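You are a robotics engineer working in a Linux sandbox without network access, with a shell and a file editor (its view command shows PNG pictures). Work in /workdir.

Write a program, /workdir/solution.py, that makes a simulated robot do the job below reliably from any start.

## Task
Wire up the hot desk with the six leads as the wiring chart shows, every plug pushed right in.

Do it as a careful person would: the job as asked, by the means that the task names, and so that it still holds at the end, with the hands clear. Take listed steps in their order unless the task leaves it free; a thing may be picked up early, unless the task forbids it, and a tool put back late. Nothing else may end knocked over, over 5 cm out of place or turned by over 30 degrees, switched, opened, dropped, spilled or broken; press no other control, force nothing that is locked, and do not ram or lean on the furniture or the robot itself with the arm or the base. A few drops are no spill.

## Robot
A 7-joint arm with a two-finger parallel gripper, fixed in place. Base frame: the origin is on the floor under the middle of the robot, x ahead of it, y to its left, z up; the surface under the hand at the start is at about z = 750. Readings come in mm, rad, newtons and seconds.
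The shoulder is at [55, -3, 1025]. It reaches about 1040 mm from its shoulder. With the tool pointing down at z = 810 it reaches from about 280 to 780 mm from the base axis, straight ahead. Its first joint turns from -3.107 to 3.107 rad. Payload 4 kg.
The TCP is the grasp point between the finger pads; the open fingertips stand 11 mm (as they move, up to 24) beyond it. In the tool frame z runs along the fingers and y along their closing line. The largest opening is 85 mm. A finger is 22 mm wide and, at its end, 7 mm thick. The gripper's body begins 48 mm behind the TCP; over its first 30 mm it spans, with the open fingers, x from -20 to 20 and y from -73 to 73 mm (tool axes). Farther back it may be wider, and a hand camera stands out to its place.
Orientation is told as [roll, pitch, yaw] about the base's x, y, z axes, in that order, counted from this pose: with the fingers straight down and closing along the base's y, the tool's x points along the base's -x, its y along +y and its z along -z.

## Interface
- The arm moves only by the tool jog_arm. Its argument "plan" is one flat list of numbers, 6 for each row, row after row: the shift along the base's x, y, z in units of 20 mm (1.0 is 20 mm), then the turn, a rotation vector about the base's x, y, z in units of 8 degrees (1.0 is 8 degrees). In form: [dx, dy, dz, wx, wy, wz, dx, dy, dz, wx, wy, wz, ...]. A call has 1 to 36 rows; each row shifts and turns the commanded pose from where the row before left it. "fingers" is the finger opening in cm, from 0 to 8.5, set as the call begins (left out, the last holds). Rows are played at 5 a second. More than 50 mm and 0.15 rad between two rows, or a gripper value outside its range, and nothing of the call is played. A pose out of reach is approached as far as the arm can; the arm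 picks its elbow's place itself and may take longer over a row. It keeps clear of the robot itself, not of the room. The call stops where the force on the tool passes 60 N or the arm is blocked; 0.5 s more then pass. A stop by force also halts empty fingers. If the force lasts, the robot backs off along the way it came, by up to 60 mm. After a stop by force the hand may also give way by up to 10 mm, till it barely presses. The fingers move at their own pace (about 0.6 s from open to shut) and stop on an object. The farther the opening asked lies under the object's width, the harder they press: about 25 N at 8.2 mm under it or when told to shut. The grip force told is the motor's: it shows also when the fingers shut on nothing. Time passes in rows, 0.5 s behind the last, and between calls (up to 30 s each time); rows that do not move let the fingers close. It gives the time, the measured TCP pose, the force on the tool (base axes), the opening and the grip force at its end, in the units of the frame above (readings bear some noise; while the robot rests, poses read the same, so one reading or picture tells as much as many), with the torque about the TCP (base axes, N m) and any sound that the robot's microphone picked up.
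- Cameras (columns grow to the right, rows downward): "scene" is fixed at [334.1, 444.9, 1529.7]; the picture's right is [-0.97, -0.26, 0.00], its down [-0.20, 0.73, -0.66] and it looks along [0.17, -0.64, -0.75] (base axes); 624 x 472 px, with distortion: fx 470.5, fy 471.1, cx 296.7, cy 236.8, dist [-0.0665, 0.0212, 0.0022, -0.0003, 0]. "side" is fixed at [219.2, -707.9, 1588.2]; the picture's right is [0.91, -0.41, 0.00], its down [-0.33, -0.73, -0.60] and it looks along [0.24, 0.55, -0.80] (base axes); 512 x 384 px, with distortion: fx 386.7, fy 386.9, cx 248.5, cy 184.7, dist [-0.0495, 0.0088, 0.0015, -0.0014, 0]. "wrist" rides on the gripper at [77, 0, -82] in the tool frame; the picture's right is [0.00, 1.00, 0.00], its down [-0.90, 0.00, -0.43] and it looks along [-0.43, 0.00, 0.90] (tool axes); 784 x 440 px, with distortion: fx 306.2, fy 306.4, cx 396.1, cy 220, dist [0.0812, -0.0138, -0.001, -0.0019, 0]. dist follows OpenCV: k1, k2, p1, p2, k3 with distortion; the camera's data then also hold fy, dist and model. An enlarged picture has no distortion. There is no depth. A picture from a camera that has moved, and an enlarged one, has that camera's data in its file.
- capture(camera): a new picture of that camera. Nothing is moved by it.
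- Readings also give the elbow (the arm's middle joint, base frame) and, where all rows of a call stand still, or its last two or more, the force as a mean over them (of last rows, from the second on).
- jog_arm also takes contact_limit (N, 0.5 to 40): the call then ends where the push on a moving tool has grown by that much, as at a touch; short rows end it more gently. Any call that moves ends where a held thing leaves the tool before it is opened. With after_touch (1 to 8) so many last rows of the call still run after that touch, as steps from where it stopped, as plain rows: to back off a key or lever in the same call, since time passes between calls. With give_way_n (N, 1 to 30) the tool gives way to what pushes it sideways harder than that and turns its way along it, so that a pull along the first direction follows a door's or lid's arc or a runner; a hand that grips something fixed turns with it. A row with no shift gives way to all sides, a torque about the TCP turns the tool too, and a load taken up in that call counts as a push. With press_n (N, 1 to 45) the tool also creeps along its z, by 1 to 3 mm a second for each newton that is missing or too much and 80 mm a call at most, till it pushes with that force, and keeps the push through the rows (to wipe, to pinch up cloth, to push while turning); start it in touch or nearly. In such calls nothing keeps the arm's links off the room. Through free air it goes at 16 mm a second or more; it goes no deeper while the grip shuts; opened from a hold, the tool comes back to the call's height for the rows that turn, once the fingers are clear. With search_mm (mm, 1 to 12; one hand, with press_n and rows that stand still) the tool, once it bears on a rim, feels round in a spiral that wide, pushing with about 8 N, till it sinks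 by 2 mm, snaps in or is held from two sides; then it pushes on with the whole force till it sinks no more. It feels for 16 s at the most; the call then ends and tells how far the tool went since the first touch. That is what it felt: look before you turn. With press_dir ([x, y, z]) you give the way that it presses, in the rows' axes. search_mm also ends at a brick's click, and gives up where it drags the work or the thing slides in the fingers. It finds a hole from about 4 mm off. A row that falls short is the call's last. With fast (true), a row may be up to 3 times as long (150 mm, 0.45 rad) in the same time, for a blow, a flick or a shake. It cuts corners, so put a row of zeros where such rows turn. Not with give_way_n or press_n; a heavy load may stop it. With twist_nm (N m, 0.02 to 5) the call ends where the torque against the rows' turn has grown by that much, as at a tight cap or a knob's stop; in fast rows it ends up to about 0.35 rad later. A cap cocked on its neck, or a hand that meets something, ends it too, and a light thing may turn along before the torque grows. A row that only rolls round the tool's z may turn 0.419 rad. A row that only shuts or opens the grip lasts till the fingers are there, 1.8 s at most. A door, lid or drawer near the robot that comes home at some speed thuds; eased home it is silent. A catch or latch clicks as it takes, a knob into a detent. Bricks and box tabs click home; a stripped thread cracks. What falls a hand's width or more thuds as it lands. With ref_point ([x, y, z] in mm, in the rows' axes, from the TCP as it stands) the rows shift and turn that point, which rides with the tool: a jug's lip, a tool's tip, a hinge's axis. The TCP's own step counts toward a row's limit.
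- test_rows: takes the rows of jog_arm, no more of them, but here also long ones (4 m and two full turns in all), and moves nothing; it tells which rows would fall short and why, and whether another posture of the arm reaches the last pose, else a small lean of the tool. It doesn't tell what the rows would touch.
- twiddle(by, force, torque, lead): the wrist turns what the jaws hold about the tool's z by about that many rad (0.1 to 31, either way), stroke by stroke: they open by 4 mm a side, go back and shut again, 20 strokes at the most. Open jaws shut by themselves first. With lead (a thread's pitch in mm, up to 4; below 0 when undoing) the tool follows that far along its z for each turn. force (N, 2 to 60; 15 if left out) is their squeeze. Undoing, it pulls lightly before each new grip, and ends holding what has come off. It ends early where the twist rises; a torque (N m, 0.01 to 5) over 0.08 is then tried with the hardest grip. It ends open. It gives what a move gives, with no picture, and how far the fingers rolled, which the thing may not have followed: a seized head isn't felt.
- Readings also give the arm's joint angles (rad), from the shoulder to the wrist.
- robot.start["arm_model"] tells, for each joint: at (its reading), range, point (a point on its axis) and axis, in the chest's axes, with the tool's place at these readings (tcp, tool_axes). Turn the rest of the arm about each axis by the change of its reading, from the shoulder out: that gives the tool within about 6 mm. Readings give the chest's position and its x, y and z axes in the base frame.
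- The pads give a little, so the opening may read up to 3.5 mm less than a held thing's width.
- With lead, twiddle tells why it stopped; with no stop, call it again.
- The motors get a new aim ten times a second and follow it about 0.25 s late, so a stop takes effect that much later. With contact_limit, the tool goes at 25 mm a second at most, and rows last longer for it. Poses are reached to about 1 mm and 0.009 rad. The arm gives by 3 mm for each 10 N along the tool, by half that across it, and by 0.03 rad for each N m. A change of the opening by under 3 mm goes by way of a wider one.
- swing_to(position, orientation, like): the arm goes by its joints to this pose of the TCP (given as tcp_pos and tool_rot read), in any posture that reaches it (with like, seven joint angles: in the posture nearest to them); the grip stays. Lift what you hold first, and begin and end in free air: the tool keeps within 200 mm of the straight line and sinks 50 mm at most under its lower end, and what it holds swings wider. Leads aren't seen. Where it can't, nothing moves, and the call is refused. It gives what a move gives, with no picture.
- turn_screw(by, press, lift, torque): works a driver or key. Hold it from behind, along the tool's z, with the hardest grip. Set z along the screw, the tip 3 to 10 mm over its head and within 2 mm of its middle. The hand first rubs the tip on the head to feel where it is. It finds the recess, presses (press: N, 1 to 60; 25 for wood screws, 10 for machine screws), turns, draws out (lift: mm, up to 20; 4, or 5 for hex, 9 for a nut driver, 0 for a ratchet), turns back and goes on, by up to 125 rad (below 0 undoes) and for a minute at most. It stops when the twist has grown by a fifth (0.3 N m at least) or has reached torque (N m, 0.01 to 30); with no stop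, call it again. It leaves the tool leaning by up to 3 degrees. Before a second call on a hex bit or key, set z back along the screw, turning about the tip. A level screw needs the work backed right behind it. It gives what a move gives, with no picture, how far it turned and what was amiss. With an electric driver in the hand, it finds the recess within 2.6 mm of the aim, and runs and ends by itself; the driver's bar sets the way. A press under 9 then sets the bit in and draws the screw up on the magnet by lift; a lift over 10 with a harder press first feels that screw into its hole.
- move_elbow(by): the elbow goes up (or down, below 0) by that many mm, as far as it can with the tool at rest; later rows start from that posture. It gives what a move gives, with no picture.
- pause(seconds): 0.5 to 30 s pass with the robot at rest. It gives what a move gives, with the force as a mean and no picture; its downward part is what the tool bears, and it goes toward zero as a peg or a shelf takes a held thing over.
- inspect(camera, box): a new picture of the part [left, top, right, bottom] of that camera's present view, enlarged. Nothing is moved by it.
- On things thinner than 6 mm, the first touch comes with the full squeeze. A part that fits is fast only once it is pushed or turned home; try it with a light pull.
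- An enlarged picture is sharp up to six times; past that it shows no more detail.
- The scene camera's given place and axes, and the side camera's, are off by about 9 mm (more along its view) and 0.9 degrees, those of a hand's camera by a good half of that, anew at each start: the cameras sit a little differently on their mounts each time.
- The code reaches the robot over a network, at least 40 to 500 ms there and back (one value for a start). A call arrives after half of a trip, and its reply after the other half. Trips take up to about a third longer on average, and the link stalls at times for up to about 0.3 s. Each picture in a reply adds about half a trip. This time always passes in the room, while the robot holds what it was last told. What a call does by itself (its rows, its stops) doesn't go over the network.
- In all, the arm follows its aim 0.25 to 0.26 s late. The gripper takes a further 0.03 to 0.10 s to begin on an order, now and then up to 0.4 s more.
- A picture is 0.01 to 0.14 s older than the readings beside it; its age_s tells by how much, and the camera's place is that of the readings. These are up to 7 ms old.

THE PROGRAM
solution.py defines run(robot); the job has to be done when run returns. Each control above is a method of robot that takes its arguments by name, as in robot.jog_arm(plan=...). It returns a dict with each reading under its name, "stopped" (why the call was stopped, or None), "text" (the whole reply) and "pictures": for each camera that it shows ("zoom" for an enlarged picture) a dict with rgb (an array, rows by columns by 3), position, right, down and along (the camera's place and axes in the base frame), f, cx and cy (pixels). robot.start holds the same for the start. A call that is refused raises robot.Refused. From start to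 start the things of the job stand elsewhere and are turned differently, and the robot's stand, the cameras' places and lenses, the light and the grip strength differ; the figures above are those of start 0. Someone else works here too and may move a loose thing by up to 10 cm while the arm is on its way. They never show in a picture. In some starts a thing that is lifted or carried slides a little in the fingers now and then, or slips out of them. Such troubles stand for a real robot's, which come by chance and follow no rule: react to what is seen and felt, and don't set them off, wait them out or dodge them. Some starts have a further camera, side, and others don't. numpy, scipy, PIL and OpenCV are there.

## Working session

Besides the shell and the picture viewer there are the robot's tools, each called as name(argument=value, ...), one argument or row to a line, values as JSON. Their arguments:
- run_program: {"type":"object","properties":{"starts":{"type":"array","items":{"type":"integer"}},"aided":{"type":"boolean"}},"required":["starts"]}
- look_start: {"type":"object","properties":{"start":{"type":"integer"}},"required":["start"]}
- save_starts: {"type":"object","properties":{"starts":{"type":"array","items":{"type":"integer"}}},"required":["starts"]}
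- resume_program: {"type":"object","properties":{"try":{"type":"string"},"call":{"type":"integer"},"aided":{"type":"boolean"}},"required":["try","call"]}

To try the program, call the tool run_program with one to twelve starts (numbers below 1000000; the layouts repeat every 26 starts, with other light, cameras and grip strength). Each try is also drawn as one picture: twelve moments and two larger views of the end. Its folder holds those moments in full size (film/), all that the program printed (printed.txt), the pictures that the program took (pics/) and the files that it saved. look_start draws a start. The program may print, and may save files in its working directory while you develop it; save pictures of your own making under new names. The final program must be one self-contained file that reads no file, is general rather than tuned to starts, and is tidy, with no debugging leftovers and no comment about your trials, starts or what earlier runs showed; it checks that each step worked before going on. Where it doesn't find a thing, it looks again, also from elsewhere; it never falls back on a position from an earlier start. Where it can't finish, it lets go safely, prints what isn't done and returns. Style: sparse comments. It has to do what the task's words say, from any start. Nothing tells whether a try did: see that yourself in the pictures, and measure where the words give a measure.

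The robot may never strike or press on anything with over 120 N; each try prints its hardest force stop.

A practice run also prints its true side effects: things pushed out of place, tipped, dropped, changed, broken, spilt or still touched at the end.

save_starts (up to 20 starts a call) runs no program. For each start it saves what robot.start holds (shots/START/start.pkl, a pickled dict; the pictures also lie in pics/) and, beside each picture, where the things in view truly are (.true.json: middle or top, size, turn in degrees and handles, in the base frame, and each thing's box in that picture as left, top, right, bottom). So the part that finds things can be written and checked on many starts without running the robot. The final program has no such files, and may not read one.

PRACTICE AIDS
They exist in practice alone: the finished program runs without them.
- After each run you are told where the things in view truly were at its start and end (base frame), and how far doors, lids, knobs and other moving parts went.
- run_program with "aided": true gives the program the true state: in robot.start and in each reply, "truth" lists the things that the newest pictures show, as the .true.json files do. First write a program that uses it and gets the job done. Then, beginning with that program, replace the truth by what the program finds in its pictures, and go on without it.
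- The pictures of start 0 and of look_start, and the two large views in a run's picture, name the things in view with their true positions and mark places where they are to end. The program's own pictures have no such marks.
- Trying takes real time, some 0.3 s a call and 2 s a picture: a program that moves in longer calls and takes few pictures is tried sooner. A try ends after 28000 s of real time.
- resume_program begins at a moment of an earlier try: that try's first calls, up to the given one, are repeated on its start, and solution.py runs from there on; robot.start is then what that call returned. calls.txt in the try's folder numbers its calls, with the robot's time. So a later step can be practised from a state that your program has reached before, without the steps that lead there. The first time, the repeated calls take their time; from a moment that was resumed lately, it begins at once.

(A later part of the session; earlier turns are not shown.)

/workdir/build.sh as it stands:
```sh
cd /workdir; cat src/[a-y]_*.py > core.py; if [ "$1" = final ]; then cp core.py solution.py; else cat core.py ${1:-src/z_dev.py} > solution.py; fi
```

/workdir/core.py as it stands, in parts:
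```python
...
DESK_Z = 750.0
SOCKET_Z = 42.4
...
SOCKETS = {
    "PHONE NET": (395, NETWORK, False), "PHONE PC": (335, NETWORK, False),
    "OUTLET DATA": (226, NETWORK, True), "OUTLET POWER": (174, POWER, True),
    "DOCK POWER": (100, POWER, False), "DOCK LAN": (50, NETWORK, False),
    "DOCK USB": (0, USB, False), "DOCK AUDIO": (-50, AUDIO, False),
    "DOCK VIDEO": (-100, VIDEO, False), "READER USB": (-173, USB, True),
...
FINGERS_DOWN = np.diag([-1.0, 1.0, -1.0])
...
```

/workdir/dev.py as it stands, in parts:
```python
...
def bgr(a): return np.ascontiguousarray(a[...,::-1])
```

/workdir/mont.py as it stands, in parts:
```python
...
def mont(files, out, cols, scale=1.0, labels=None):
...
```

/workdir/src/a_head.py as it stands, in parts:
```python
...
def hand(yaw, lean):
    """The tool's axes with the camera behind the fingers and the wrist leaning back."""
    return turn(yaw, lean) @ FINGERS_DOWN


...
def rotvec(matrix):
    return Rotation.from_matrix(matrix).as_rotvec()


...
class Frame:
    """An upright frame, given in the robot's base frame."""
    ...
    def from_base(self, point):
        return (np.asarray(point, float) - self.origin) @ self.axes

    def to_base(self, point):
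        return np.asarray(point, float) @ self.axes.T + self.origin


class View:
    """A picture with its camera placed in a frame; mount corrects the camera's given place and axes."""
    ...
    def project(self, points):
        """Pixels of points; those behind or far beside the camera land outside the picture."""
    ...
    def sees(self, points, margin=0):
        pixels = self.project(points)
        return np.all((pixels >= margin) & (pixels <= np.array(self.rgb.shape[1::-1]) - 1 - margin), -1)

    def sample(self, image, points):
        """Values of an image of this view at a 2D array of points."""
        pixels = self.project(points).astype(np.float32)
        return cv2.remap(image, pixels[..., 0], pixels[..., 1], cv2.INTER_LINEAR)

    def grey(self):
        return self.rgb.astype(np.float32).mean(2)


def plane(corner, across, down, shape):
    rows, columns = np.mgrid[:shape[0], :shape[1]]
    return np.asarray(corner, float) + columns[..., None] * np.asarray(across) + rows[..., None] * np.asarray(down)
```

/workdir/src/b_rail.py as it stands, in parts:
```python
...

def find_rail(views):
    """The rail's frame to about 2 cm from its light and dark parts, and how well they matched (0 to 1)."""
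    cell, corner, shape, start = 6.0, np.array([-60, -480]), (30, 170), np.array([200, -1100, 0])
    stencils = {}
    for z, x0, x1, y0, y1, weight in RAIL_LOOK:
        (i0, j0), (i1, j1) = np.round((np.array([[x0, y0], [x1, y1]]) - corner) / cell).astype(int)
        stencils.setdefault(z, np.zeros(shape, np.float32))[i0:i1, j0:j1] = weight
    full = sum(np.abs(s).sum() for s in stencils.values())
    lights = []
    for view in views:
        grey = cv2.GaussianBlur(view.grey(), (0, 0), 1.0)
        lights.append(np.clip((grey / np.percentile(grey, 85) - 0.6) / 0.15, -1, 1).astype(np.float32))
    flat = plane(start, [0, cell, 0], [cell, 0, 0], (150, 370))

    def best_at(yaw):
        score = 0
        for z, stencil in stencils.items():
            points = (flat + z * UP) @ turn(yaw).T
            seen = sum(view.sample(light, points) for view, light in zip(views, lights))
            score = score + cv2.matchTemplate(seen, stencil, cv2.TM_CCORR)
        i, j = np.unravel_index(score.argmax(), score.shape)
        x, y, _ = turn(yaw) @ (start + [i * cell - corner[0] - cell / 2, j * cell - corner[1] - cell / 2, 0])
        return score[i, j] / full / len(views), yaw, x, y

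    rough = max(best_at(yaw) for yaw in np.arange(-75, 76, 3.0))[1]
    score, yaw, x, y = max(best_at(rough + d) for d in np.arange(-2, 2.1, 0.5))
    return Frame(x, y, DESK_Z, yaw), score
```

```bash
cd /workdir; python3 - <<'E'
s=open('src/b_rail.py').read()
s=s.replace('def find_rail(views):','def find_rail(views, yaws):').replace("for yaw in np.arange(-75, 76, 3.0))","for yaw in yaws)")
s+='''
def socket_stencil(kind, on_white, cell):
    fine = 4
    half = np.round(np.array([12.5, 17.0]) / cell).astype(int)
    z, y = np.abs(np.meshgrid(*[(np.arange((2 * n + 1) * fine) - ((2 * n + 1) * fine - 1) / 2) * cell / fine
                                for n in half], indexing="ij"))
    stencil = np.where((y < 14) & (z < 10.5), 1.0, 1.15 if on_white else 0.3).astype(np.float32)
    w, h = kind.tip_w / 2 + 0.3, kind.tip_h / 2 + 0.5
    stencil[np.hypot(y, z) < w if kind.round else (y < w) & (z < h)] = 0.25
    return cv2.resize(stencil, None, fx=1 / fine, fy=1 / fine, interpolation=cv2.INTER_AREA)


def socket_place(name):
    return np.array([0.0, SOCKETS[name][0], SOCKET_Z])


def peak_offset(before, at, after):
    return (before - after) / (2 * min(before - 2 * at + after, -1e-9))


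def spot_socket(view, name, reach, cell):
    """The pixel of an empty socket that lies within reach of where it is expected, or None."""
    place = socket_place(name)
    if not view.sees(place, 12) or np.linalg.norm(place - view.eye) > 330:
        return None
    stencil, n = socket_stencil(*SOCKETS[name][1:], cell), int(reach / cell)
    shape = np.array(stencil.shape) + 2 * n
    corner = place + np.array([0, shape[1] - 1, shape[0] - 1]) * cell / 2
    face = view.sample(view.grey(), plane(corner, [0, -cell, 0], [0, 0, -cell], shape))
    score = cv2.matchTemplate(face, stencil, cv2.TM_CCOEFF_NORMED)
    i, j = np.unravel_index(score.argmax(), score.shape)
    if score[i, j] < 0.8 or not (0 < i < 2 * n and 0 < j < 2 * n):
        return None
    shift = [0, j - n + peak_offset(*score[i, j - 1:j + 2]), i - n + peak_offset(*score[i - 1:i + 2, j])]
    return view.project(place - np.array(shift) * cell)


def calibrate(pictures, frame):
    """Fits the rail's frame and the hand camera's mounting to the sockets in several pictures.

    Returns both, and how many sightings agree with them."""
    state, agreeing = np.r_[np.zeros(6), frame.origin, frame.yaw], 0

    def views_of(state):
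        return [View(picture, Frame(*state[6:]), state[:6]) for picture in pictures]

    def misses(state):
        views = views_of(state)
        return np.array([(views[k].project(place) - pixel) / views[k].focal * np.linalg.norm(place - views[k].eye)
                         for k, place, pixel in seen])

    def residuals(state):
        return np.r_[misses(state).ravel(), state[:3] / 30, state[3:6] / 0.05, (state[8] - DESK_Z) / 10]

    for reach, cell, slack in ((22, 0.8, 3.0), (8, 0.4, 0.5), (2, 0.25, 0.3)):
        seen = [(k, socket_place(name), spot_socket(view, name, reach, cell))
                for k, view in enumerate(views_of(state)) for name in SOCKETS]
        seen = [sighting for sighting in seen if sighting[2] is not None]
        if len(seen) < 8:
            return frame, np.zeros(6), 0
        state = least_squares(residuals, state, loss="soft_l1", f_scale=slack, x_scale="jac").x
        agreeing = int(np.sum(np.linalg.norm(misses(state), axis=1) < 0.7))
    return Frame(*state[6:]), state[:6], agreeing

'''
open('src/b_rail.py','w').write(s)
E
cat > src/m_arm.py <<'E'

# ---------------------------------------------------------------- the arm

class Arm:
    """Moves the tool and takes pictures, all in the frame that it was last given."""

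    def __init__(self, robot):
        self.robot, self.reading = robot, robot.start
        self.frame, self.mount = Frame(), np.zeros(6)
        self.aim = self.base_pose()
        self.fingers = robot.start["opening"]
        model = robot.start["arm_model"]
        joints = np.array(model["point"], float)
        self.shoulder = joints[1] + robot.start["chest position"]
        self.hand_length = np.linalg.norm(joints[5] - model["tcp"])

    def base_pose(self):
        axes = Rotation.from_euler("xyz", self.reading["tool_rot"]).as_matrix() @ FINGERS_DOWN
        return np.array(self.reading["tcp_pos"], float), axes

    def pose(self):
        place, axes = self.base_pose()
        return self.frame.from_base(place), self.frame.axes.T @ axes

    def aimed(self):
        return self.frame.from_base(self.aim[0]), self.frame.axes.T @ self.aim[1]

    def force(self):
        return np.array(self.reading.get("mean force", self.reading["contact_force"]), float) @ self.frame.axes

    def stretch(self, place, axes):
        """How far the wrist is from the shoulder at this pose."""
        return np.linalg.norm(self.frame.to_base(place - axes[:, 2] * self.hand_length) - self.shoulder)

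    def reaches(self, place, axes):
        return 262 < self.stretch(place, axes) < 716

    def follow(self, poses, step=40.0, rest=0, fingers=None, **options):
        """Goes through the poses in straight lines; False if the move was stopped."""
        rows = []
        for place, axes in poses:
            target = self.frame.to_base(place), self.frame.axes @ axes
            shift, spin = target[0] - self.aim[0], rotvec(target[1] @ self.aim[1].T)
            count = int(np.ceil(max(np.linalg.norm(shift) / step, np.linalg.norm(spin) / min(0.12, step / 200), 1)))
            rows += [np.r_[shift / 20, np.degrees(spin) / 8] / count] * count
            self.aim = target
        rows += [np.zeros(6)] * rest
        if fingers is not None:
            options["fingers"], self.fingers = float(np.clip(fingers / 10, 0, 8.5)), fingers
        for first in range(0, len(rows), 36):
            self.reading = self.robot.jog_arm(plan=np.ravel(rows[first:first + 36]).tolist(), **options)
            if self.reading["stopped"]:
                self.aim = self.base_pose()
                return False
        return True

    def move(self, place, axes=None, **options):
        return self.follow([(np.asarray(place, float), self.aimed()[1] if axes is None else axes)], **options)

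    def shift(self, by, **options):
        return self.move(self.aimed()[0] + by, **options)

    def grip(self, opening):
        self.shift(np.zeros(3), rest=2, fingers=opening)

    def correct(self, place, axes, **options):
        """Like move, but reckoned from where the tool is rather than where it was sent."""
        self.aim = self.base_pose()
        return self.move(place, axes, **options)

    def swing(self, place, axes, like):
        target = self.frame.to_base(place), self.frame.axes @ axes
        angles = Rotation.from_matrix(target[1] @ FINGERS_DOWN).as_euler("xyz")
        self.reading = self.robot.swing_to(position=target[0].tolist(), orientation=angles.tolist(), like=like)
        self.aim = self.base_pose()

    def picture(self, camera="wrist"):
        return self.robot.capture(camera=camera)["pictures"][camera]

    def look(self):
        return View(self.picture(), self.frame, self.mount)

E
cat > src/z_dev.py <<'E'

import pickle
def run(robot):
    arm = Arm(robot)
    arm.frame, score = find_rail([View(robot.start["pictures"]["scene"], Frame())], np.arange(-75, 76, 3.0))
    place, axes = np.array([-200, 20, 270.]), hand(0, 10)
    x, y, _ = arm.frame.to_base(place) - arm.shoulder
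    bearing = np.arctan2(y, x)
    like = [float(v) for v in (bearing + 0.3, 0.4, 0.45, 1.7, 2.65, -1.0, 0.4 - bearing + np.radians(arm.frame.yaw))]
    try:
        arm.swing(place, axes, like)
    except robot.Refused as e:
        print("refused", e)
        arm.move(place, axes)
        arm.swing(place, axes, like)
    print(np.round(like,2), arm.reading["joint angles"], arm.reading["t"], arm.reading["stopped"])
    pics = []
    for x, y, z, yaw, lean in ((-110, -290, 110, -15, 25), (-110, -180, 100, 25, 20), (-90, 0, 100, 0, 0), (-110, 130, 100, -30, 20), (-100, 230, 100, 30, 5), (-110, 380, 90, -10, 22)):
        ok = arm.move([x, y, z], hand(yaw, lean), rest=2)
        if not ok: print("stopped", arm.reading["stopped"])
        pics.append(arm.picture())
    rough = arm.frame
    f2, sc = find_rail([View(p, Frame()) for p in pics], [rough.yaw])
    arm.frame, arm.mount, n = calibrate(pics, f2)
    print("rough", arm.frame.from_base(rough.origin).round(1), arm.frame.from_base(f2.origin).round(1), round(sc,2), "fine", arm.frame.origin.round(2), round(arm.frame.yaw,3), arm.mount[:3].round(1), np.degrees(arm.mount[3:]).round(2), n)
    survey = []
    for y in (330, 50, -250):
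        ok = arm.move([-90, y, 210], hand(0, 0), rest=2)
        if not ok: print("stopped", arm.reading["stopped"])
        survey.append(arm.picture())
    print(arm.reading["joint angles"])
    pickle.dump(dict(frame=(*arm.frame.origin, arm.frame.yaw), mount=arm.mount, cal=pics, survey=survey), open("log.pkl", "wb"))
E
bash build.sh
```

```text
(no output)
```

run_program(
  starts=[2,5,6,8],
  aided=true,
)

```text
start 2: the program ran to its end; ended at 46 s after 19 calls; force stops 0; side effects: none; picture: runs/011_start2/film.png
truly, at the start (base frame, mm): black lead middle [180.0, 461.0, 752.0]; black plug middle [245.0, 577.0, 756.0], turned -71.0 degrees; black plug middle [266.0, 517.0, 756.0], turned -71.0 degrees; blue lead middle [268.0, 339.0, 753.0]; blue plug middle [340.0, 447.0, 756.0], turned -48.0 degrees; blue plug middle [383.0, 399.0, 756.0], turned -48.0 degrees; yellow lead middle [96.0, 422.0, 753.0]; yellow plug middle [99.0, 552.0, 756.0], turned -16.0 degrees; yellow plug middle [161.0, 535.0, 756.0], turned -16.0 degrees; white lead middle [571.0, -15.0, 752.0]; white plug middle [615.0, 106.0, 755.0], turned -34.0 degrees; white plug middle [667.0, 69.0, 755.0], turned -34.0 degrees; green lead middle [419.0, 222.0, 752.0]; green plug middle [419.0, 353.0, 755.0], turned -14.0 degrees; green plug middle [481.0, 337.0, 755.0], turned -14.0 degrees; red lead middle [477.0, 112.0, 753.0]
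truly, at the end (base frame, mm): black lead middle [180.0, 461.0, 752.0]; black plug middle [245.0, 577.0, 756.0], turned -71.0 degrees; black plug middle [266.0, 517.0, 756.0], turned -71.0 degrees; blue lead middle [268.0, 339.0, 753.0]; blue plug middle [340.0, 447.0, 756.0], turned -48.0 degrees; blue plug middle [383.0, 399.0, 756.0], turned -48.0 degrees; yellow lead middle [96.0, 422.0, 753.0]; yellow plug middle [99.0, 552.0, 756.0], turned -16.0 degrees; yellow plug middle [161.0, 535.0, 756.0], turned -16.0 degrees; white lead middle [571.0, -15.0, 752.0]; white plug middle [615.0, 106.0, 755.0], turned -34.0 degrees; white plug middle [667.0, 69.0, 755.0], turned -34.0 degrees; green lead middle [419.0, 222.0, 752.0]; green plug middle [419.0, 353.0, 755.0], turned -14.0 degrees; green plug middle [481.0, 337.0, 755.0], turned -14.0 degrees; red lead middle [477.0, 112.0, 753.0]
[ 1.02  0.4   0.45  1.7   2.65 -1.    0.48] [1.363, 0.206, 0.81, 1.791, 2.925, -1.045, 0.316] 15.5 None
rough [ 27.1 -30.9   0. ] [0. 0. 0.] 0.33 fine [489.43 407.3  750.  ] 44.0 [0. 0. 0.] [0. 0. 0.] 0
[0.771, 0.829, 1.042, 1.196, 2.449, -1.473, 0.939]

start 5: the program ran to its end; ended at 40 s after 19 calls; force stops 0; side effects: none; picture: runs/011_start5/film.png
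truly, at the start (base frame, mm): black lead middle [379.0, -219.0, 752.0]; black plug middle [505.0, -244.0, 756.0], turned -116.0 degrees; black plug middle [478.0, -302.0, 756.0], turned -116.0 degrees; blue lead middle [264.0, -354.0, 754.0]; blue plug middle [359.0, -409.0, 756.0], turned -113.0 degrees; blue plug middle [334.0, -469.0, 756.0], turned -113.0 degrees; yellow lead middle [497.0, -139.0, 753.0]; yellow plug middle [620.0, -179.0, 756.0], turned -123.0 degrees; yellow plug middle [586.0, -233.0, 756.0], turned -123.0 degrees; white lead middle [-117.0, -599.0, 752.0]; white plug middle [11.0, -609.0, 755.0], turned -109.0 degrees; white plug middle [-10.0, -669.0, 755.0], turned -109.0 degrees; green lead middle [178.0, -311.0, 752.0]; green plug middle [274.0, -398.0, 755.0], turned -148.0 degrees; green plug middle [225.0, -434.0, 755.0], turned -145.0 degrees; red lead middle [12.0, -422.0, 753.0]
truly, at the end (base frame, mm): black lead middle [379.0, -219.0, 752.0]; black plug middle [505.0, -244.0, 756.0], turned -116.0 degrees; black plug middle [478.0, -302.0, 756.0], turned -116.0 degrees; blue lead middle [264.0, -354.0, 754.0]; blue plug middle [359.0, -409.0, 756.0], turned -113.0 degrees; blue plug middle [334.0, -469.0, 756.0], turned -113.0 degrees; yellow lead middle [497.0, -139.0, 753.0]; yellow plug middle [620.0, -179.0, 756.0], turned -123.0 degrees; yellow plug middle [586.0, -233.0, 756.0], turned -123.0 degrees; white lead middle [-117.0, -599.0, 752.0]; white plug middle [11.0, -609.0, 755.0], turned -109.0 degrees; white plug middle [-10.0, -669.0, 755.0], turned -109.0 degrees; green lead middle [178.0, -311.0, 752.0]; green plug middle [274.0, -398.0, 755.0], turned -148.0 degrees; green plug middle [225.0, -434.0,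 755.0], turned -145.0 degrees; red lead middle [12.0, -422.0, 753.0]
[-0.85  0.4   0.45  1.7   2.65 -1.    0.8 ] [-0.592, 0.194, 0.752, 1.794, 2.887, -1.068, 0.679] 13.1 None
rough [37.2  5.4  0. ] [0. 0. 0.] 0.29 fine [ 327.36 -507.79  750.  ] -43.5 [0. 0. 0.] [0. 0. 0.] 0
[-1.243, 0.916, 0.806, 0.853, 2.529, -1.562, 1.061]

start 6: the program ran to its end; ended at 46 s after 19 calls; force stops 0; side effects: none; picture: runs/011_start6/film.png
truly, at the start (base frame, mm): black lead middle [264.0, -98.0, 752.0]; black plug middle [378.0, -39.0, 756.0], turned -77.0 degrees; black plug middle [393.0, -101.0, 756.0], turned -77.0 degrees; blue lead middle [355.0, -197.0, 753.0]; blue plug middle [461.0, -122.0, 756.0], turned -69.0 degrees; blue plug middle [484.0, -182.0, 756.0], turned -69.0 degrees; yellow lead middle [301.0, 65.0, 753.0]; yellow plug middle [427.0, 97.0, 756.0], turned -90.0 degrees; yellow plug middle [427.0, 33.0, 756.0], turned -90.0 degrees; white lead middle [319.0, -625.0, 752.0]; white plug middle [445.0, -600.0, 755.0], turned -93.0 degrees; white plug middle [442.0, -664.0, 755.0], turned -93.0 degrees; green lead middle [347.0, -339.0, 752.0]; green plug middle [459.0, -271.0, 755.0], turned -73.0 degrees; green plug middle [478.0, -332.0, 755.0], turned -73.0 degrees; red lead middle [314.0, -439.0, 753.0]
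truly, at the end (base frame, mm): black lead middle [264.0, -98.0, 752.0]; black plug middle [378.0, -39.0, 756.0], turned -77.0 degrees; black plug middle [393.0, -101.0, 756.0], turned -77.0 degrees; blue lead middle [355.0, -197.0, 753.0]; blue plug middle [461.0, -122.0, 756.0], turned -69.0 degrees; blue plug middle [484.0, -182.0, 756.0], turned -69.0 degrees; yellow lead middle [301.0, 65.0, 753.0]; yellow plug middle [427.0, 97.0, 756.0], turned -90.0 degrees; yellow plug middle [427.0, 33.0, 756.0], turned -90.0 degrees; white lead middle [319.0, -625.0, 752.0]; white plug middle [445.0, -600.0, 755.0], turned -93.0 degrees; white plug middle [442.0, -664.0, 755.0], turned -93.0 degrees; green lead middle [347.0, -339.0, 752.0]; green plug middle [459.0, -271.0, 755.0], turned -73.0 degrees; green plug middle [478.0, -332.0, 755.0], turned -73.0 degrees; red lead middle [314.0, -439.0, 753.0]
[-0.49  0.4   0.45  1.7   2.65 -1.    1.22] [-0.403, 0.141, 0.564, 1.831, 2.892, -1.105, 1.082] 16.2 None
rough [-21.8  -9.4   1.6] [-7.8  1.9  1.6] 0.34 fine [ 556.45 -275.75  748.44] -0.022 [-3.6 -4.9 -1.6] [-0.2   0.61  0.28] 21
[-0.712, 1.021, 0.796, 0.604, 2.485, -1.66, 1.138]

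start 8: the program ran to its end; ended at 42 s after 19 calls; force stops 0; side effects: none; picture: runs/011_start8/film.png
truly, at the start (base frame, mm): black lead middle [460.0, -70.0, 752.0]; black plug middle [551.0, 21.0, 756.0], turned -59.0 degrees; black plug middle [584.0, -35.0, 756.0], turned -59.0 degrees; blue lead middle [323.0, -273.0, 753.0]; blue plug middle [439.0, -209.0, 756.0], turned -74.0 degrees; blue plug middle [451.0, -273.0, 756.0], turned -75.0 degrees; yellow lead middle [280.0, 81.0, 752.0]; yellow plug middle [385.0, 159.0, 756.0], turned -68.0 degrees; yellow plug middle [409.0, 100.0, 756.0], turned -68.0 degrees; white lead middle [298.0, -474.0, 752.0]; white plug middle [416.0, -420.0, 756.0], turned -78.0 degrees; white plug middle [425.0, -484.0, 755.0], turned -80.0 degrees; green lead middle [418.0, -210.0, 752.0]; green plug middle [529.0, -141.0, 755.0], turned -72.0 degrees; green plug middle [548.0, -202.0, 755.0], turned -72.0 degrees; red lead middle [407.0, -399.0, 753.0]
truly, at the end (base frame, mm): black lead middle [460.0, -70.0, 752.0]; black plug middle [551.0, 21.0, 756.0], turned -59.0 degrees; black plug middle [584.0, -35.0, 756.0], turned -59.0 degrees; blue lead middle [323.0, -273.0, 753.0]; blue plug middle [439.0, -209.0, 756.0], turned -74.0 degrees; blue plug middle [451.0, -273.0, 756.0], turned -75.0 degrees; yellow lead middle [280.0, 81.0, 752.0]; yellow plug middle [385.0, 159.0, 756.0], turned -68.0 degrees; yellow plug middle [409.0, 100.0, 756.0], turned -68.0 degrees; white lead middle [298.0, -474.0, 752.0]; white plug middle [416.0, -420.0, 756.0], turned -78.0 degrees; white plug middle [425.0, -484.0, 755.0], turned -80.0 degrees; green lead middle [418.0, -210.0, 752.0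]; green plug middle [529.0, -141.0, 755.0], turned -72.0 degrees; green plug middle [548.0, -202.0, 755.0], turned -72.0 degrees; red lead middle [407.0, -399.0, 753.0]
[-0.18  0.4   0.45  1.7   2.65 -1.    0.86] [0.005, 0.103, 0.646, 1.874, 2.951, -1.051, 0.686] 15.2 None
rough [-12.6  18.1   1.7] [-9.2  4.5  1.7] 0.27 fine [ 606.34 -224.72  748.28] -0.045 [ 0.6 -0.6  9.5] [-0.1  -0.43 -0.3 ] 20
[-0.585, 1.005, 0.831, 0.658, 2.468, -1.642, 1.063]
```

```bash
cd /workdir && ls && cat build.sh && cat src/a_head.py src/b_rail.py
```

```text
base.py
build.sh
core.py
dev.py
fit0.py
kin.py
mont.py
pics
q0.npy
runs
short.py
shots
solution.py
src
start0
t_rail.py
v
cd /workdir; cat src/[a-y]_*.py > core.py; if [ "$1" = final ]; then cp core.py solution.py; else cat core.py ${1:-src/z_dev.py} > solution.py; fi
"""Wires up the hot desk: six leads, twelve plugs.

Work is done in the rail's frame: x goes into the devices' front, y runs to the left along it
from the dock's USB socket, z is the height over the desk. Lengths are in mm, angles in degrees.
"""
import itertools
from collections import namedtuple

import cv2
import numpy as np
from scipy.optimize import least_squares
from scipy.spatial.transform import Rotation

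DESK_Z = 750.0
SOCKET_Z = 42.4

# body width and height, tip length, width and height, cord radius, round or not
Kind = namedtuple("Kind", "width height tip tip_w tip_h cord round")
POWER = Kind(12, 12, 10, 5.5, 5.5, 2.0, True)
NETWORK = Kind(14, 12, 13, 11.7, 8, 2.5, False)
USB = Kind(16, 10, 9, 12, 4.5, 2.0, False)
AUDIO = Kind(10, 10, 14, 3.5, 3.5, 1.75, True)
VIDEO = Kind(20, 11, 9, 14, 4.5, 2.5, False)
BODY, SLEEVE = 28.0, 10.0

# place along the rail, kind, on a white device or not
SOCKETS = {
    "PHONE NET": (395, NETWORK, False), "PHONE PC": (335, NETWORK, False),
    "OUTLET DATA": (226, NETWORK, True), "OUTLET POWER": (174, POWER, True),
    "DOCK POWER": (100, POWER, False), "DOCK LAN": (50, NETWORK, False),
    "DOCK USB": (0, USB, False), "DOCK AUDIO": (-50, AUDIO, False),
    "DOCK VIDEO": (-100, VIDEO, False), "READER USB": (-173, USB, True),
    "SPEAKER AUDIO": (-253, AUDIO, False), "MONITOR VIDEO": (-350, VIDEO, False),
}
# the wiring chart, each lead's left socket first
CHART = {
    "black": ("OUTLET POWER", "DOCK POWER"), "blue": ("PHONE NET", "OUTLET DATA"),
    "yellow": ("PHONE PC", "DOCK LAN"), "white": ("DOCK USB", "READER USB"),
    "green": ("DOCK AUDIO", "SPEAKER AUDIO"), "red": ("DOCK VIDEO", "MONITOR VIDEO"),
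}
KIND = {colour: SOCKETS[ends[0]][1] for colour, ends in CHART.items()}

UP = np.array([0.0, 0.0, 1.0])
FINGERS_DOWN = np.diag([-1.0, 1.0, -1.0])


def turn(yaw=0.0, pitch=0.0, roll=0.0):
    """A positive pitch raises the x axis."""
    return Rotation.from_euler("xyz", [roll, -pitch, yaw], degrees=True).as_matrix()


def hand(yaw, lean):
    """The tool's axes with the camera behind the fingers and the wrist leaning back."""
    return turn(yaw, lean) @ FINGERS_DOWN


def heading(yaw):
    return np.array([np.cos(np.radians(yaw)), np.sin(np.radians(yaw)), 0.0])


def wrap(angle):
    return (angle + 180.0) % 360.0 - 180.0


def rotvec(matrix):
    return Rotation.from_matrix(matrix).as_rotvec()


def rotation(vector):
    return Rotation.from_rotvec(vector).as_matrix()


def grid(xs, ys, zs):
    return np.stack(np.meshgrid(xs, ys, zs, indexing="ij"), -1).reshape(-1, 3).astype(float)


class Frame:
    """An upright frame, given in the robot's base frame."""

    def __init__(self, x=0.0, y=0.0, z=DESK_Z, yaw=0.0):
        self.origin, self.yaw, self.axes = np.array([x, y, z], float), yaw, turn(yaw)

    def from_base(self, point):
        return (np.asarray(point, float) - self.origin) @ self.axes

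    def to_base(self, point):
        return np.asarray(point, float) @ self.axes.T + self.origin


class View:
    """A picture with its camera placed in a frame; mount corrects the camera's given place and axes."""

    def __init__(self, picture, frame, mount=np.zeros(6)):
        self.picture, self.rgb = picture, picture["rgb"]
        given = rotation(rotvec(np.array([picture[k] for k in ("right", "down", "along")], float).T))
        self.axes = frame.axes.T @ given @ rotation(mount[3:])
        self.eye = frame.from_base(np.array(picture["position"], float) + given @ mount[:3])
        self.focal = np.array([picture["f"], picture.get("fy", picture["f"])], float)
        self.middle = np.array([picture["cx"], picture["cy"]], float)
        self.dist = np.array(picture.get("dist", np.zeros(5)), float)

    def project(self, points):
        """Pixels of points; those behind or far beside the camera land outside the picture."""
        c = (np.asarray(points, float) - self.eye) @ self.axes
        depth = np.maximum(c[..., 2], 1e-3)
        x, y = c[..., 0] / depth, c[..., 1] / depth
        r2 = np.minimum(x * x + y * y, 3.0)
        k1, k2, p1, p2 = self.dist[:4]
        gain = 1 + k1 * r2 + k2 * r2 * r2
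        x, y = np.clip(x, -3, 3), np.clip(y, -3, 3)
        bent = np.stack([x * gain + 2 * p1 * x * y + p2 * (r2 + 2 * x * x),
                         y * gain + p1 * (r2 + 2 * y * y) + 2 * p2 * x * y], -1)
        return np.where((c[..., 2] > 1)[..., None], bent * self.focal + self.middle, -1e4)

    def sees(self, points, margin=0):
        pixels = self.project(points)
        return np.all((pixels >= margin) & (pixels <= np.array(self.rgb.shape[1::-1]) - 1 - margin), -1)

    def sample(self, image, points):
        """Values of an image of this view at a 2D array of points."""
        pixels = self.project(points).astype(np.float32)
        return cv2.remap(image, pixels[..., 0], pixels[..., 1], cv2.INTER_LINEAR)

    def grey(self):
        return self.rgb.astype(np.float32).mean(2)


def plane(corner, across, down, shape):
    rows, columns = np.mgrid[:shape[0], :shape[1]]
    return np.asarray(corner, float) + columns[..., None] * np.asarray(across) + rows[..., None] * np.asarray(down)


# ---------------------------------------------------------------- the rail

# height, x range, y range and weight of light (+) and dark (-) patches
RAIL_LOOK = [
    (0, -36, -12, -410, 460, 1.0), (0, -12, 60, 475, 510, 1.0), (0, -12, 60, -460, -425, 1.0),
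    (20, 0, 18, -405, 130, -0.7), (20, 0, 18, 270, 455, -0.7),
    (84, 6, 66, 150, 250, 1.0), (84, 6, 84, -120, 120, -0.5), (84, 0, 12, -198, -148, 2.0),
    (84, 6, 84, -390, -225, -0.3), (84, 6, 100, 385, 440, -0.5),
]


def find_rail(views, yaws):
    """The rail's frame to about 2 cm from its light and dark parts, and how well they matched (0 to 1)."""
    cell, corner, shape, start = 6.0, np.array([-60, -480]), (30, 170), np.array([200, -1100, 0])
    stencils = {}
    for z, x0, x1, y0, y1, weight in RAIL_LOOK:
        (i0, j0), (i1, j1) = np.round((np.array([[x0, y0], [x1, y1]]) - corner) / cell).astype(int)
        stencils.setdefault(z, np.zeros(shape, np.float32))[i0:i1, j0:j1] = weight
    full = sum(np.abs(s).sum() for s in stencils.values())
    lights = []
    for view in views:
        grey = cv2.GaussianBlur(view.grey(), (0, 0), 1.0)
        lights.append(np.clip((grey / np.percentile(grey, 85) - 0.6) / 0.15, -1, 1).astype(np.float32))
    flat = plane(start, [0, cell, 0], [cell, 0, 0], (150, 370))

    def best_at(yaw):
        score = 0
        for z, stencil in stencils.items():
            points = (flat + z * UP) @ turn(yaw).T
            seen = sum(view.sample(light, points) for view, light in zip(views, lights))
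            score = score + cv2.matchTemplate(seen, stencil, cv2.TM_CCORR)
        i, j = np.unravel_index(score.argmax(), score.shape)
        x, y, _ = turn(yaw) @ (start + [i * cell - corner[0] - cell / 2, j * cell - corner[1] - cell / 2, 0])
        return score[i, j] / full / len(views), yaw, x, y

    rough = max(best_at(yaw) for yaw in yaws)[1]
    score, yaw, x, y = max(best_at(rough + d) for d in np.arange(-2, 2.1, 0.5))
    return Frame(x, y, DESK_Z, yaw), score


def socket_stencil(kind, on_white, cell):
    fine = 4
    half = np.round(np.array([12.5, 17.0]) / cell).astype(int)
    z, y = np.abs(np.meshgrid(*[(np.arange((2 * n + 1) * fine) - ((2 * n + 1) * fine - 1) / 2) * cell / fine
                                for n in half], indexing="ij"))
    stencil = np.where((y < 14) & (z < 10.5), 1.0, 1.15 if on_white else 0.3).astype(np.float32)
    w, h = kind.tip_w / 2 + 0.3, kind.tip_h / 2 + 0.5
    stencil[np.hypot(y, z) < w if kind.round else (y < w) & (z < h)] = 0.25
    return cv2.resize(stencil, None, fx=1 / fine, fy=1 / fine, interpolation=cv2.INTER_AREA)


def socket_place(name):
    return np.array([0.0, SOCKETS[name][0], SOCKET_Z])


def peak_offset(before, at, after):
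    return (before - after) / (2 * min(before - 2 * at + after, -1e-9))


def spot_socket(view, name, reach, cell):
    """The pixel of an empty socket that lies within reach of where it is expected, or None."""
    place = socket_place(name)
    if not view.sees(place, 12) or np.linalg.norm(place - view.eye) > 330:
        return None
    stencil, n = socket_stencil(*SOCKETS[name][1:], cell), int(reach / cell)
    shape = np.array(stencil.shape) + 2 * n
    corner = place + np.array([0, shape[1] - 1, shape[0] - 1]) * cell / 2
    face = view.sample(view.grey(), plane(corner, [0, -cell, 0], [0, 0, -cell], shape))
    score = cv2.matchTemplate(face, stencil, cv2.TM_CCOEFF_NORMED)
    i, j = np.unravel_index(score.argmax(), score.shape)
    if score[i, j] < 0.8 or not (0 < i < 2 * n and 0 < j < 2 * n):
        return None
    shift = [0, j - n + peak_offset(*score[i, j - 1:j + 2]), i - n + peak_offset(*score[i - 1:i + 2, j])]
    return view.project(place - np.array(shift) * cell)


def calibrate(pictures, frame):
    """Fits the rail's frame and the hand camera's mounting to the sockets in several pictures.

    Returns both, and how many sightings agree with them."""
    state, agreeing = np.r_[np.zeros(6), frame.origin, frame.yaw], 0

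    def views_of(state):
        return [View(picture, Frame(*state[6:]), state[:6]) for picture in pictures]

    def misses(state):
        views = views_of(state)
        return np.array([(views[k].project(place) - pixel) / views[k].focal * np.linalg.norm(place - views[k].eye)
                         for k, place, pixel in seen])

    def residuals(state):
        return np.r_[misses(state).ravel(), state[:3] / 30, state[3:6] / 0.05, (state[8] - DESK_Z) / 10]

    for reach, cell, slack in ((22, 0.8, 3.0), (8, 0.4, 0.5), (2, 0.25, 0.3)):
        seen = [(k, socket_place(name), spot_socket(view, name, reach, cell))
                for k, view in enumerate(views_of(state)) for name in SOCKETS]
        seen = [sighting for sighting in seen if sighting[2] is not None]
        if len(seen) < 8:
            return frame, np.zeros(6), 0
        state = least_squares(residuals, state, loss="soft_l1", f_scale=slack, x_scale="jac").x
        agreeing = int(np.sum(np.linalg.norm(misses(state), axis=1) < 0.7))
    return Frame(*state[6:]), state[:6], agreeing
```

```bash
cd /workdir && cat src/m_arm.py src/z_dev.py dev.py mont.py; ls runs; cat runs/011_start2/printed.txt
```

```text
# ---------------------------------------------------------------- the arm

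class Arm:
    """Moves the tool and takes pictures, all in the frame that it was last given."""

    def __init__(self, robot):
        self.robot, self.reading = robot, robot.start
        self.frame, self.mount = Frame(), np.zeros(6)
        self.aim = self.base_pose()
        self.fingers = robot.start["opening"]
        model = robot.start["arm_model"]
        joints = np.array(model["point"], float)
        self.shoulder = joints[1] + robot.start["chest position"]
        self.hand_length = np.linalg.norm(joints[5] - model["tcp"])

    def base_pose(self):
        axes = Rotation.from_euler("xyz", self.reading["tool_rot"]).as_matrix() @ FINGERS_DOWN
        return np.array(self.reading["tcp_pos"], float), axes

    def pose(self):
        place, axes = self.base_pose()
        return self.frame.from_base(place), self.frame.axes.T @ axes

    def aimed(self):
        return self.frame.from_base(self.aim[0]), self.frame.axes.T @ self.aim[1]

    def force(self):
        return np.array(self.reading.get("mean force", self.reading["contact_force"]), float) @ self.frame.axes

    def stretch(self, place, axes):
        """How far the wrist is from the shoulder at this pose."""
        return np.linalg.norm(self.frame.to_base(place - axes[:, 2] * self.hand_length) - self.shoulder)

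    def reaches(self, place, axes):
        return 262 < self.stretch(place, axes) < 716

    def follow(self, poses, step=40.0, rest=0, fingers=None, **options):
        """Goes through the poses in straight lines; False if the move was stopped."""
        rows = []
        for place, axes in poses:
            target = self.frame.to_base(place), self.frame.axes @ axes
            shift, spin = target[0] - self.aim[0], rotvec(target[1] @ self.aim[1].T)
            count = int(np.ceil(max(np.linalg.norm(shift) / step, np.linalg.norm(spin) / min(0.12, step / 200), 1)))
            rows += [np.r_[shift / 20, np.degrees(spin) / 8] / count] * count
            self.aim = target
        rows += [np.zeros(6)] * rest
        if fingers is not None:
            options["fingers"], self.fingers = float(np.clip(fingers / 10, 0, 8.5)), fingers
        for first in range(0, len(rows), 36):
            self.reading = self.robot.jog_arm(plan=np.ravel(rows[first:first + 36]).tolist(), **options)
            if self.reading["stopped"]:
                self.aim = self.base_pose()
                return False
        return True

    def move(self, place, axes=None, **options):
        return self.follow([(np.asarray(place, float), self.aimed()[1] if axes is None else axes)], **options)

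    def shift(self, by, **options):
        return self.move(self.aimed()[0] + by, **options)

    def grip(self, opening):
        self.shift(np.zeros(3), rest=2, fingers=opening)

    def correct(self, place, axes, **options):
        """Like move, but reckoned from where the tool is rather than where it was sent."""
        self.aim = self.base_pose()
        return self.move(place, axes, **options)

    def swing(self, place, axes, like):
        target = self.frame.to_base(place), self.frame.axes @ axes
        angles = Rotation.from_matrix(target[1] @ FINGERS_DOWN).as_euler("xyz")
        self.reading = self.robot.swing_to(position=target[0].tolist(), orientation=angles.tolist(), like=like)
        self.aim = self.base_pose()

    def picture(self, camera="wrist"):
        return self.robot.capture(camera=camera)["pictures"][camera]

    def look(self):
        return View(self.picture(), self.frame, self.mount)


import pickle
def run(robot):
    arm = Arm(robot)
    arm.frame, score = find_rail([View(robot.start["pictures"]["scene"], Frame())], np.arange(-75, 76, 3.0))
    place, axes = np.array([-200, 20, 270.]), hand(0, 10)
    x, y, _ = arm.frame.to_base(place) - arm.shoulder
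    bearing = np.arctan2(y, x)
    like = [float(v) for v in (bearing + 0.3, 0.4, 0.45, 1.7, 2.65, -1.0, 0.4 - bearing + np.radians(arm.frame.yaw))]
    try:
        arm.swing(place, axes, like)
    except robot.Refused as e:
        print("refused", e)
        arm.move(place, axes)
        arm.swing(place, axes, like)
    print(np.round(like,2), arm.reading["joint angles"], arm.reading["t"], arm.reading["stopped"])
    pics = []
    for x, y, z, yaw, lean in ((-110, -290, 110, -15, 25), (-110, -180, 100, 25, 20), (-90, 0, 100, 0, 0), (-110, 130, 100, -30, 20), (-100, 230, 100, 30, 5), (-110, 380, 90, -10, 22)):
        ok = arm.move([x, y, z], hand(yaw, lean), rest=2)
        if not ok: print("stopped", arm.reading["stopped"])
        pics.append(arm.picture())
    rough = arm.frame
    f2, sc = find_rail([View(p, Frame()) for p in pics], [rough.yaw])
    arm.frame, arm.mount, n = calibrate(pics, f2)
    print("rough", arm.frame.from_base(rough.origin).round(1), arm.frame.from_base(f2.origin).round(1), round(sc,2), "fine", arm.frame.origin.round(2), round(arm.frame.yaw,3), arm.mount[:3].round(1), np.degrees(arm.mount[3:]).round(2), n)
    survey = []
    for y in (330, 50, -250):
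        ok = arm.move([-90, y, 210], hand(0, 0), rest=2)
        if not ok: print("stopped", arm.reading["stopped"])
        survey.append(arm.picture())
    print(arm.reading["joint angles"])
    pickle.dump(dict(frame=(*arm.frame.origin, arm.frame.yaw), mount=arm.mount, cal=pics, survey=survey), open("log.pkl", "wb"))
import numpy as np, cv2, pickle, json
from scipy.spatial.transform import Rotation as Rot
from scipy.optimize import least_squares
from mont import mont
np.set_printoptions(precision=2,suppress=True,linewidth=200)
R0=np.diag([-1.,1,-1])
def camRt(p):
    R=np.array([p['right'],p['down'],p['along']],float).T
    u,_,v=np.linalg.svd(R); return u@v,np.array(p['position'],float)
def K(p): return np.array([[p['f'],0,p['cx']],[0,p.get('fy',p['f']),p['cy']],[0,0,1]])
def dist(p): return np.array(p.get('dist',np.zeros(5)),float)
def proj(p,X,corr=None):
    R,t=camRt(p)
    if corr is not None: t=t+R@corr[:3]; R=R@Rot.from_rotvec(corr[3:6]).as_matrix()
    c=(np.asarray(X,float)-t)@R
    x,y=c[...,0]/c[...,2],c[...,1]/c[...,2]
    k=dist(p); r2=x*x+y*y; g=1+k[0]*r2+k[1]*r2*r2
    xd=x*g+2*k[2]*x*y+k[3]*(r2+2*x*x); yd=y*g+k[2]*(r2+2*y*y)+2*k[3]*x*y
    return np.stack([p['f']*xd+p['cx'],p.get('fy',p['f'])*yd+p['cy']],-1)
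def warp(p,O,U,V,w,h,corr=None):
    i,j=np.meshgrid(np.arange(w),np.arange(h))
    X=np.array(O)+i[...,None]*np.array(U)+j[...,None]*np.array(V)
    uv=proj(p,X,corr).astype(np.float32)
    return cv2.remap(p['rgb'],uv[...,0],uv[...,1],cv2.INTER_LINEAR)
def bgr(a): return np.ascontiguousarray(a[...,::-1])
import sys, cv2, numpy as np
def mont(files, out, cols, scale=1.0, labels=None):
    ims=[cv2.imread(f) if isinstance(f,str) else f for f in files]
    ims=[cv2.resize(i,None,fx=scale,fy=scale,interpolation=cv2.INTER_AREA if scale<1 else cv2.INTER_CUBIC) if scale!=1 else i.copy() for i in ims]
    h=max(i.shape[0] for i in ims); w=max(i.shape[1] for i in ims)
    rows=(len(ims)+cols-1)//cols
    M=np.zeros((rows*h,cols*w,3),np.uint8)
    for k,i in enumerate(ims):
        if i.ndim==2: i=cv2.cvtColor(i,cv2.COLOR_GRAY2BGR)
        if labels: cv2.putText(i,str(labels[k]),(4,16),cv2.FONT_HERSHEY_SIMPLEX,0.55,(0,255,255),2)
        M[k//cols*h:k//cols*h+i.shape[0],k%cols*w:k%cols*w+i.shape[1]]=i
    cv2.imwrite(out,M)
003_start0
004_start0
005_start0
006_start0
007_start0
008_start0
009_start0
010_start0
011_start2
011_start5
011_start6
011_start8
[ 1.02  0.4   0.45  1.7   2.65 -1.    0.48] [1.363, 0.206, 0.81, 1.791, 2.925, -1.045, 0.316] 15.5 None
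rough [ 27.1 -30.9   0. ] [0. 0. 0.] 0.33 fine [489.43 407.3  750.  ] 44.0 [0. 0. 0.] [0. 0. 0.] 0
[0.771, 0.829, 1.042, 1.196, 2.449, -1.473, 0.939]
```

```bash
cd /workdir && cat > t1.py <<'E'
from dev import *
import sys
for s in (2,5):
    L=pickle.load(open(f'runs/011_start{s}/log.pkl','rb'))
    mont([bgr(p['rgb']) for p in L['cal']+L['survey']],f'v/cal{s}.png',3,0.7)
E
python3 t1.py
```

```text
(no output)
```

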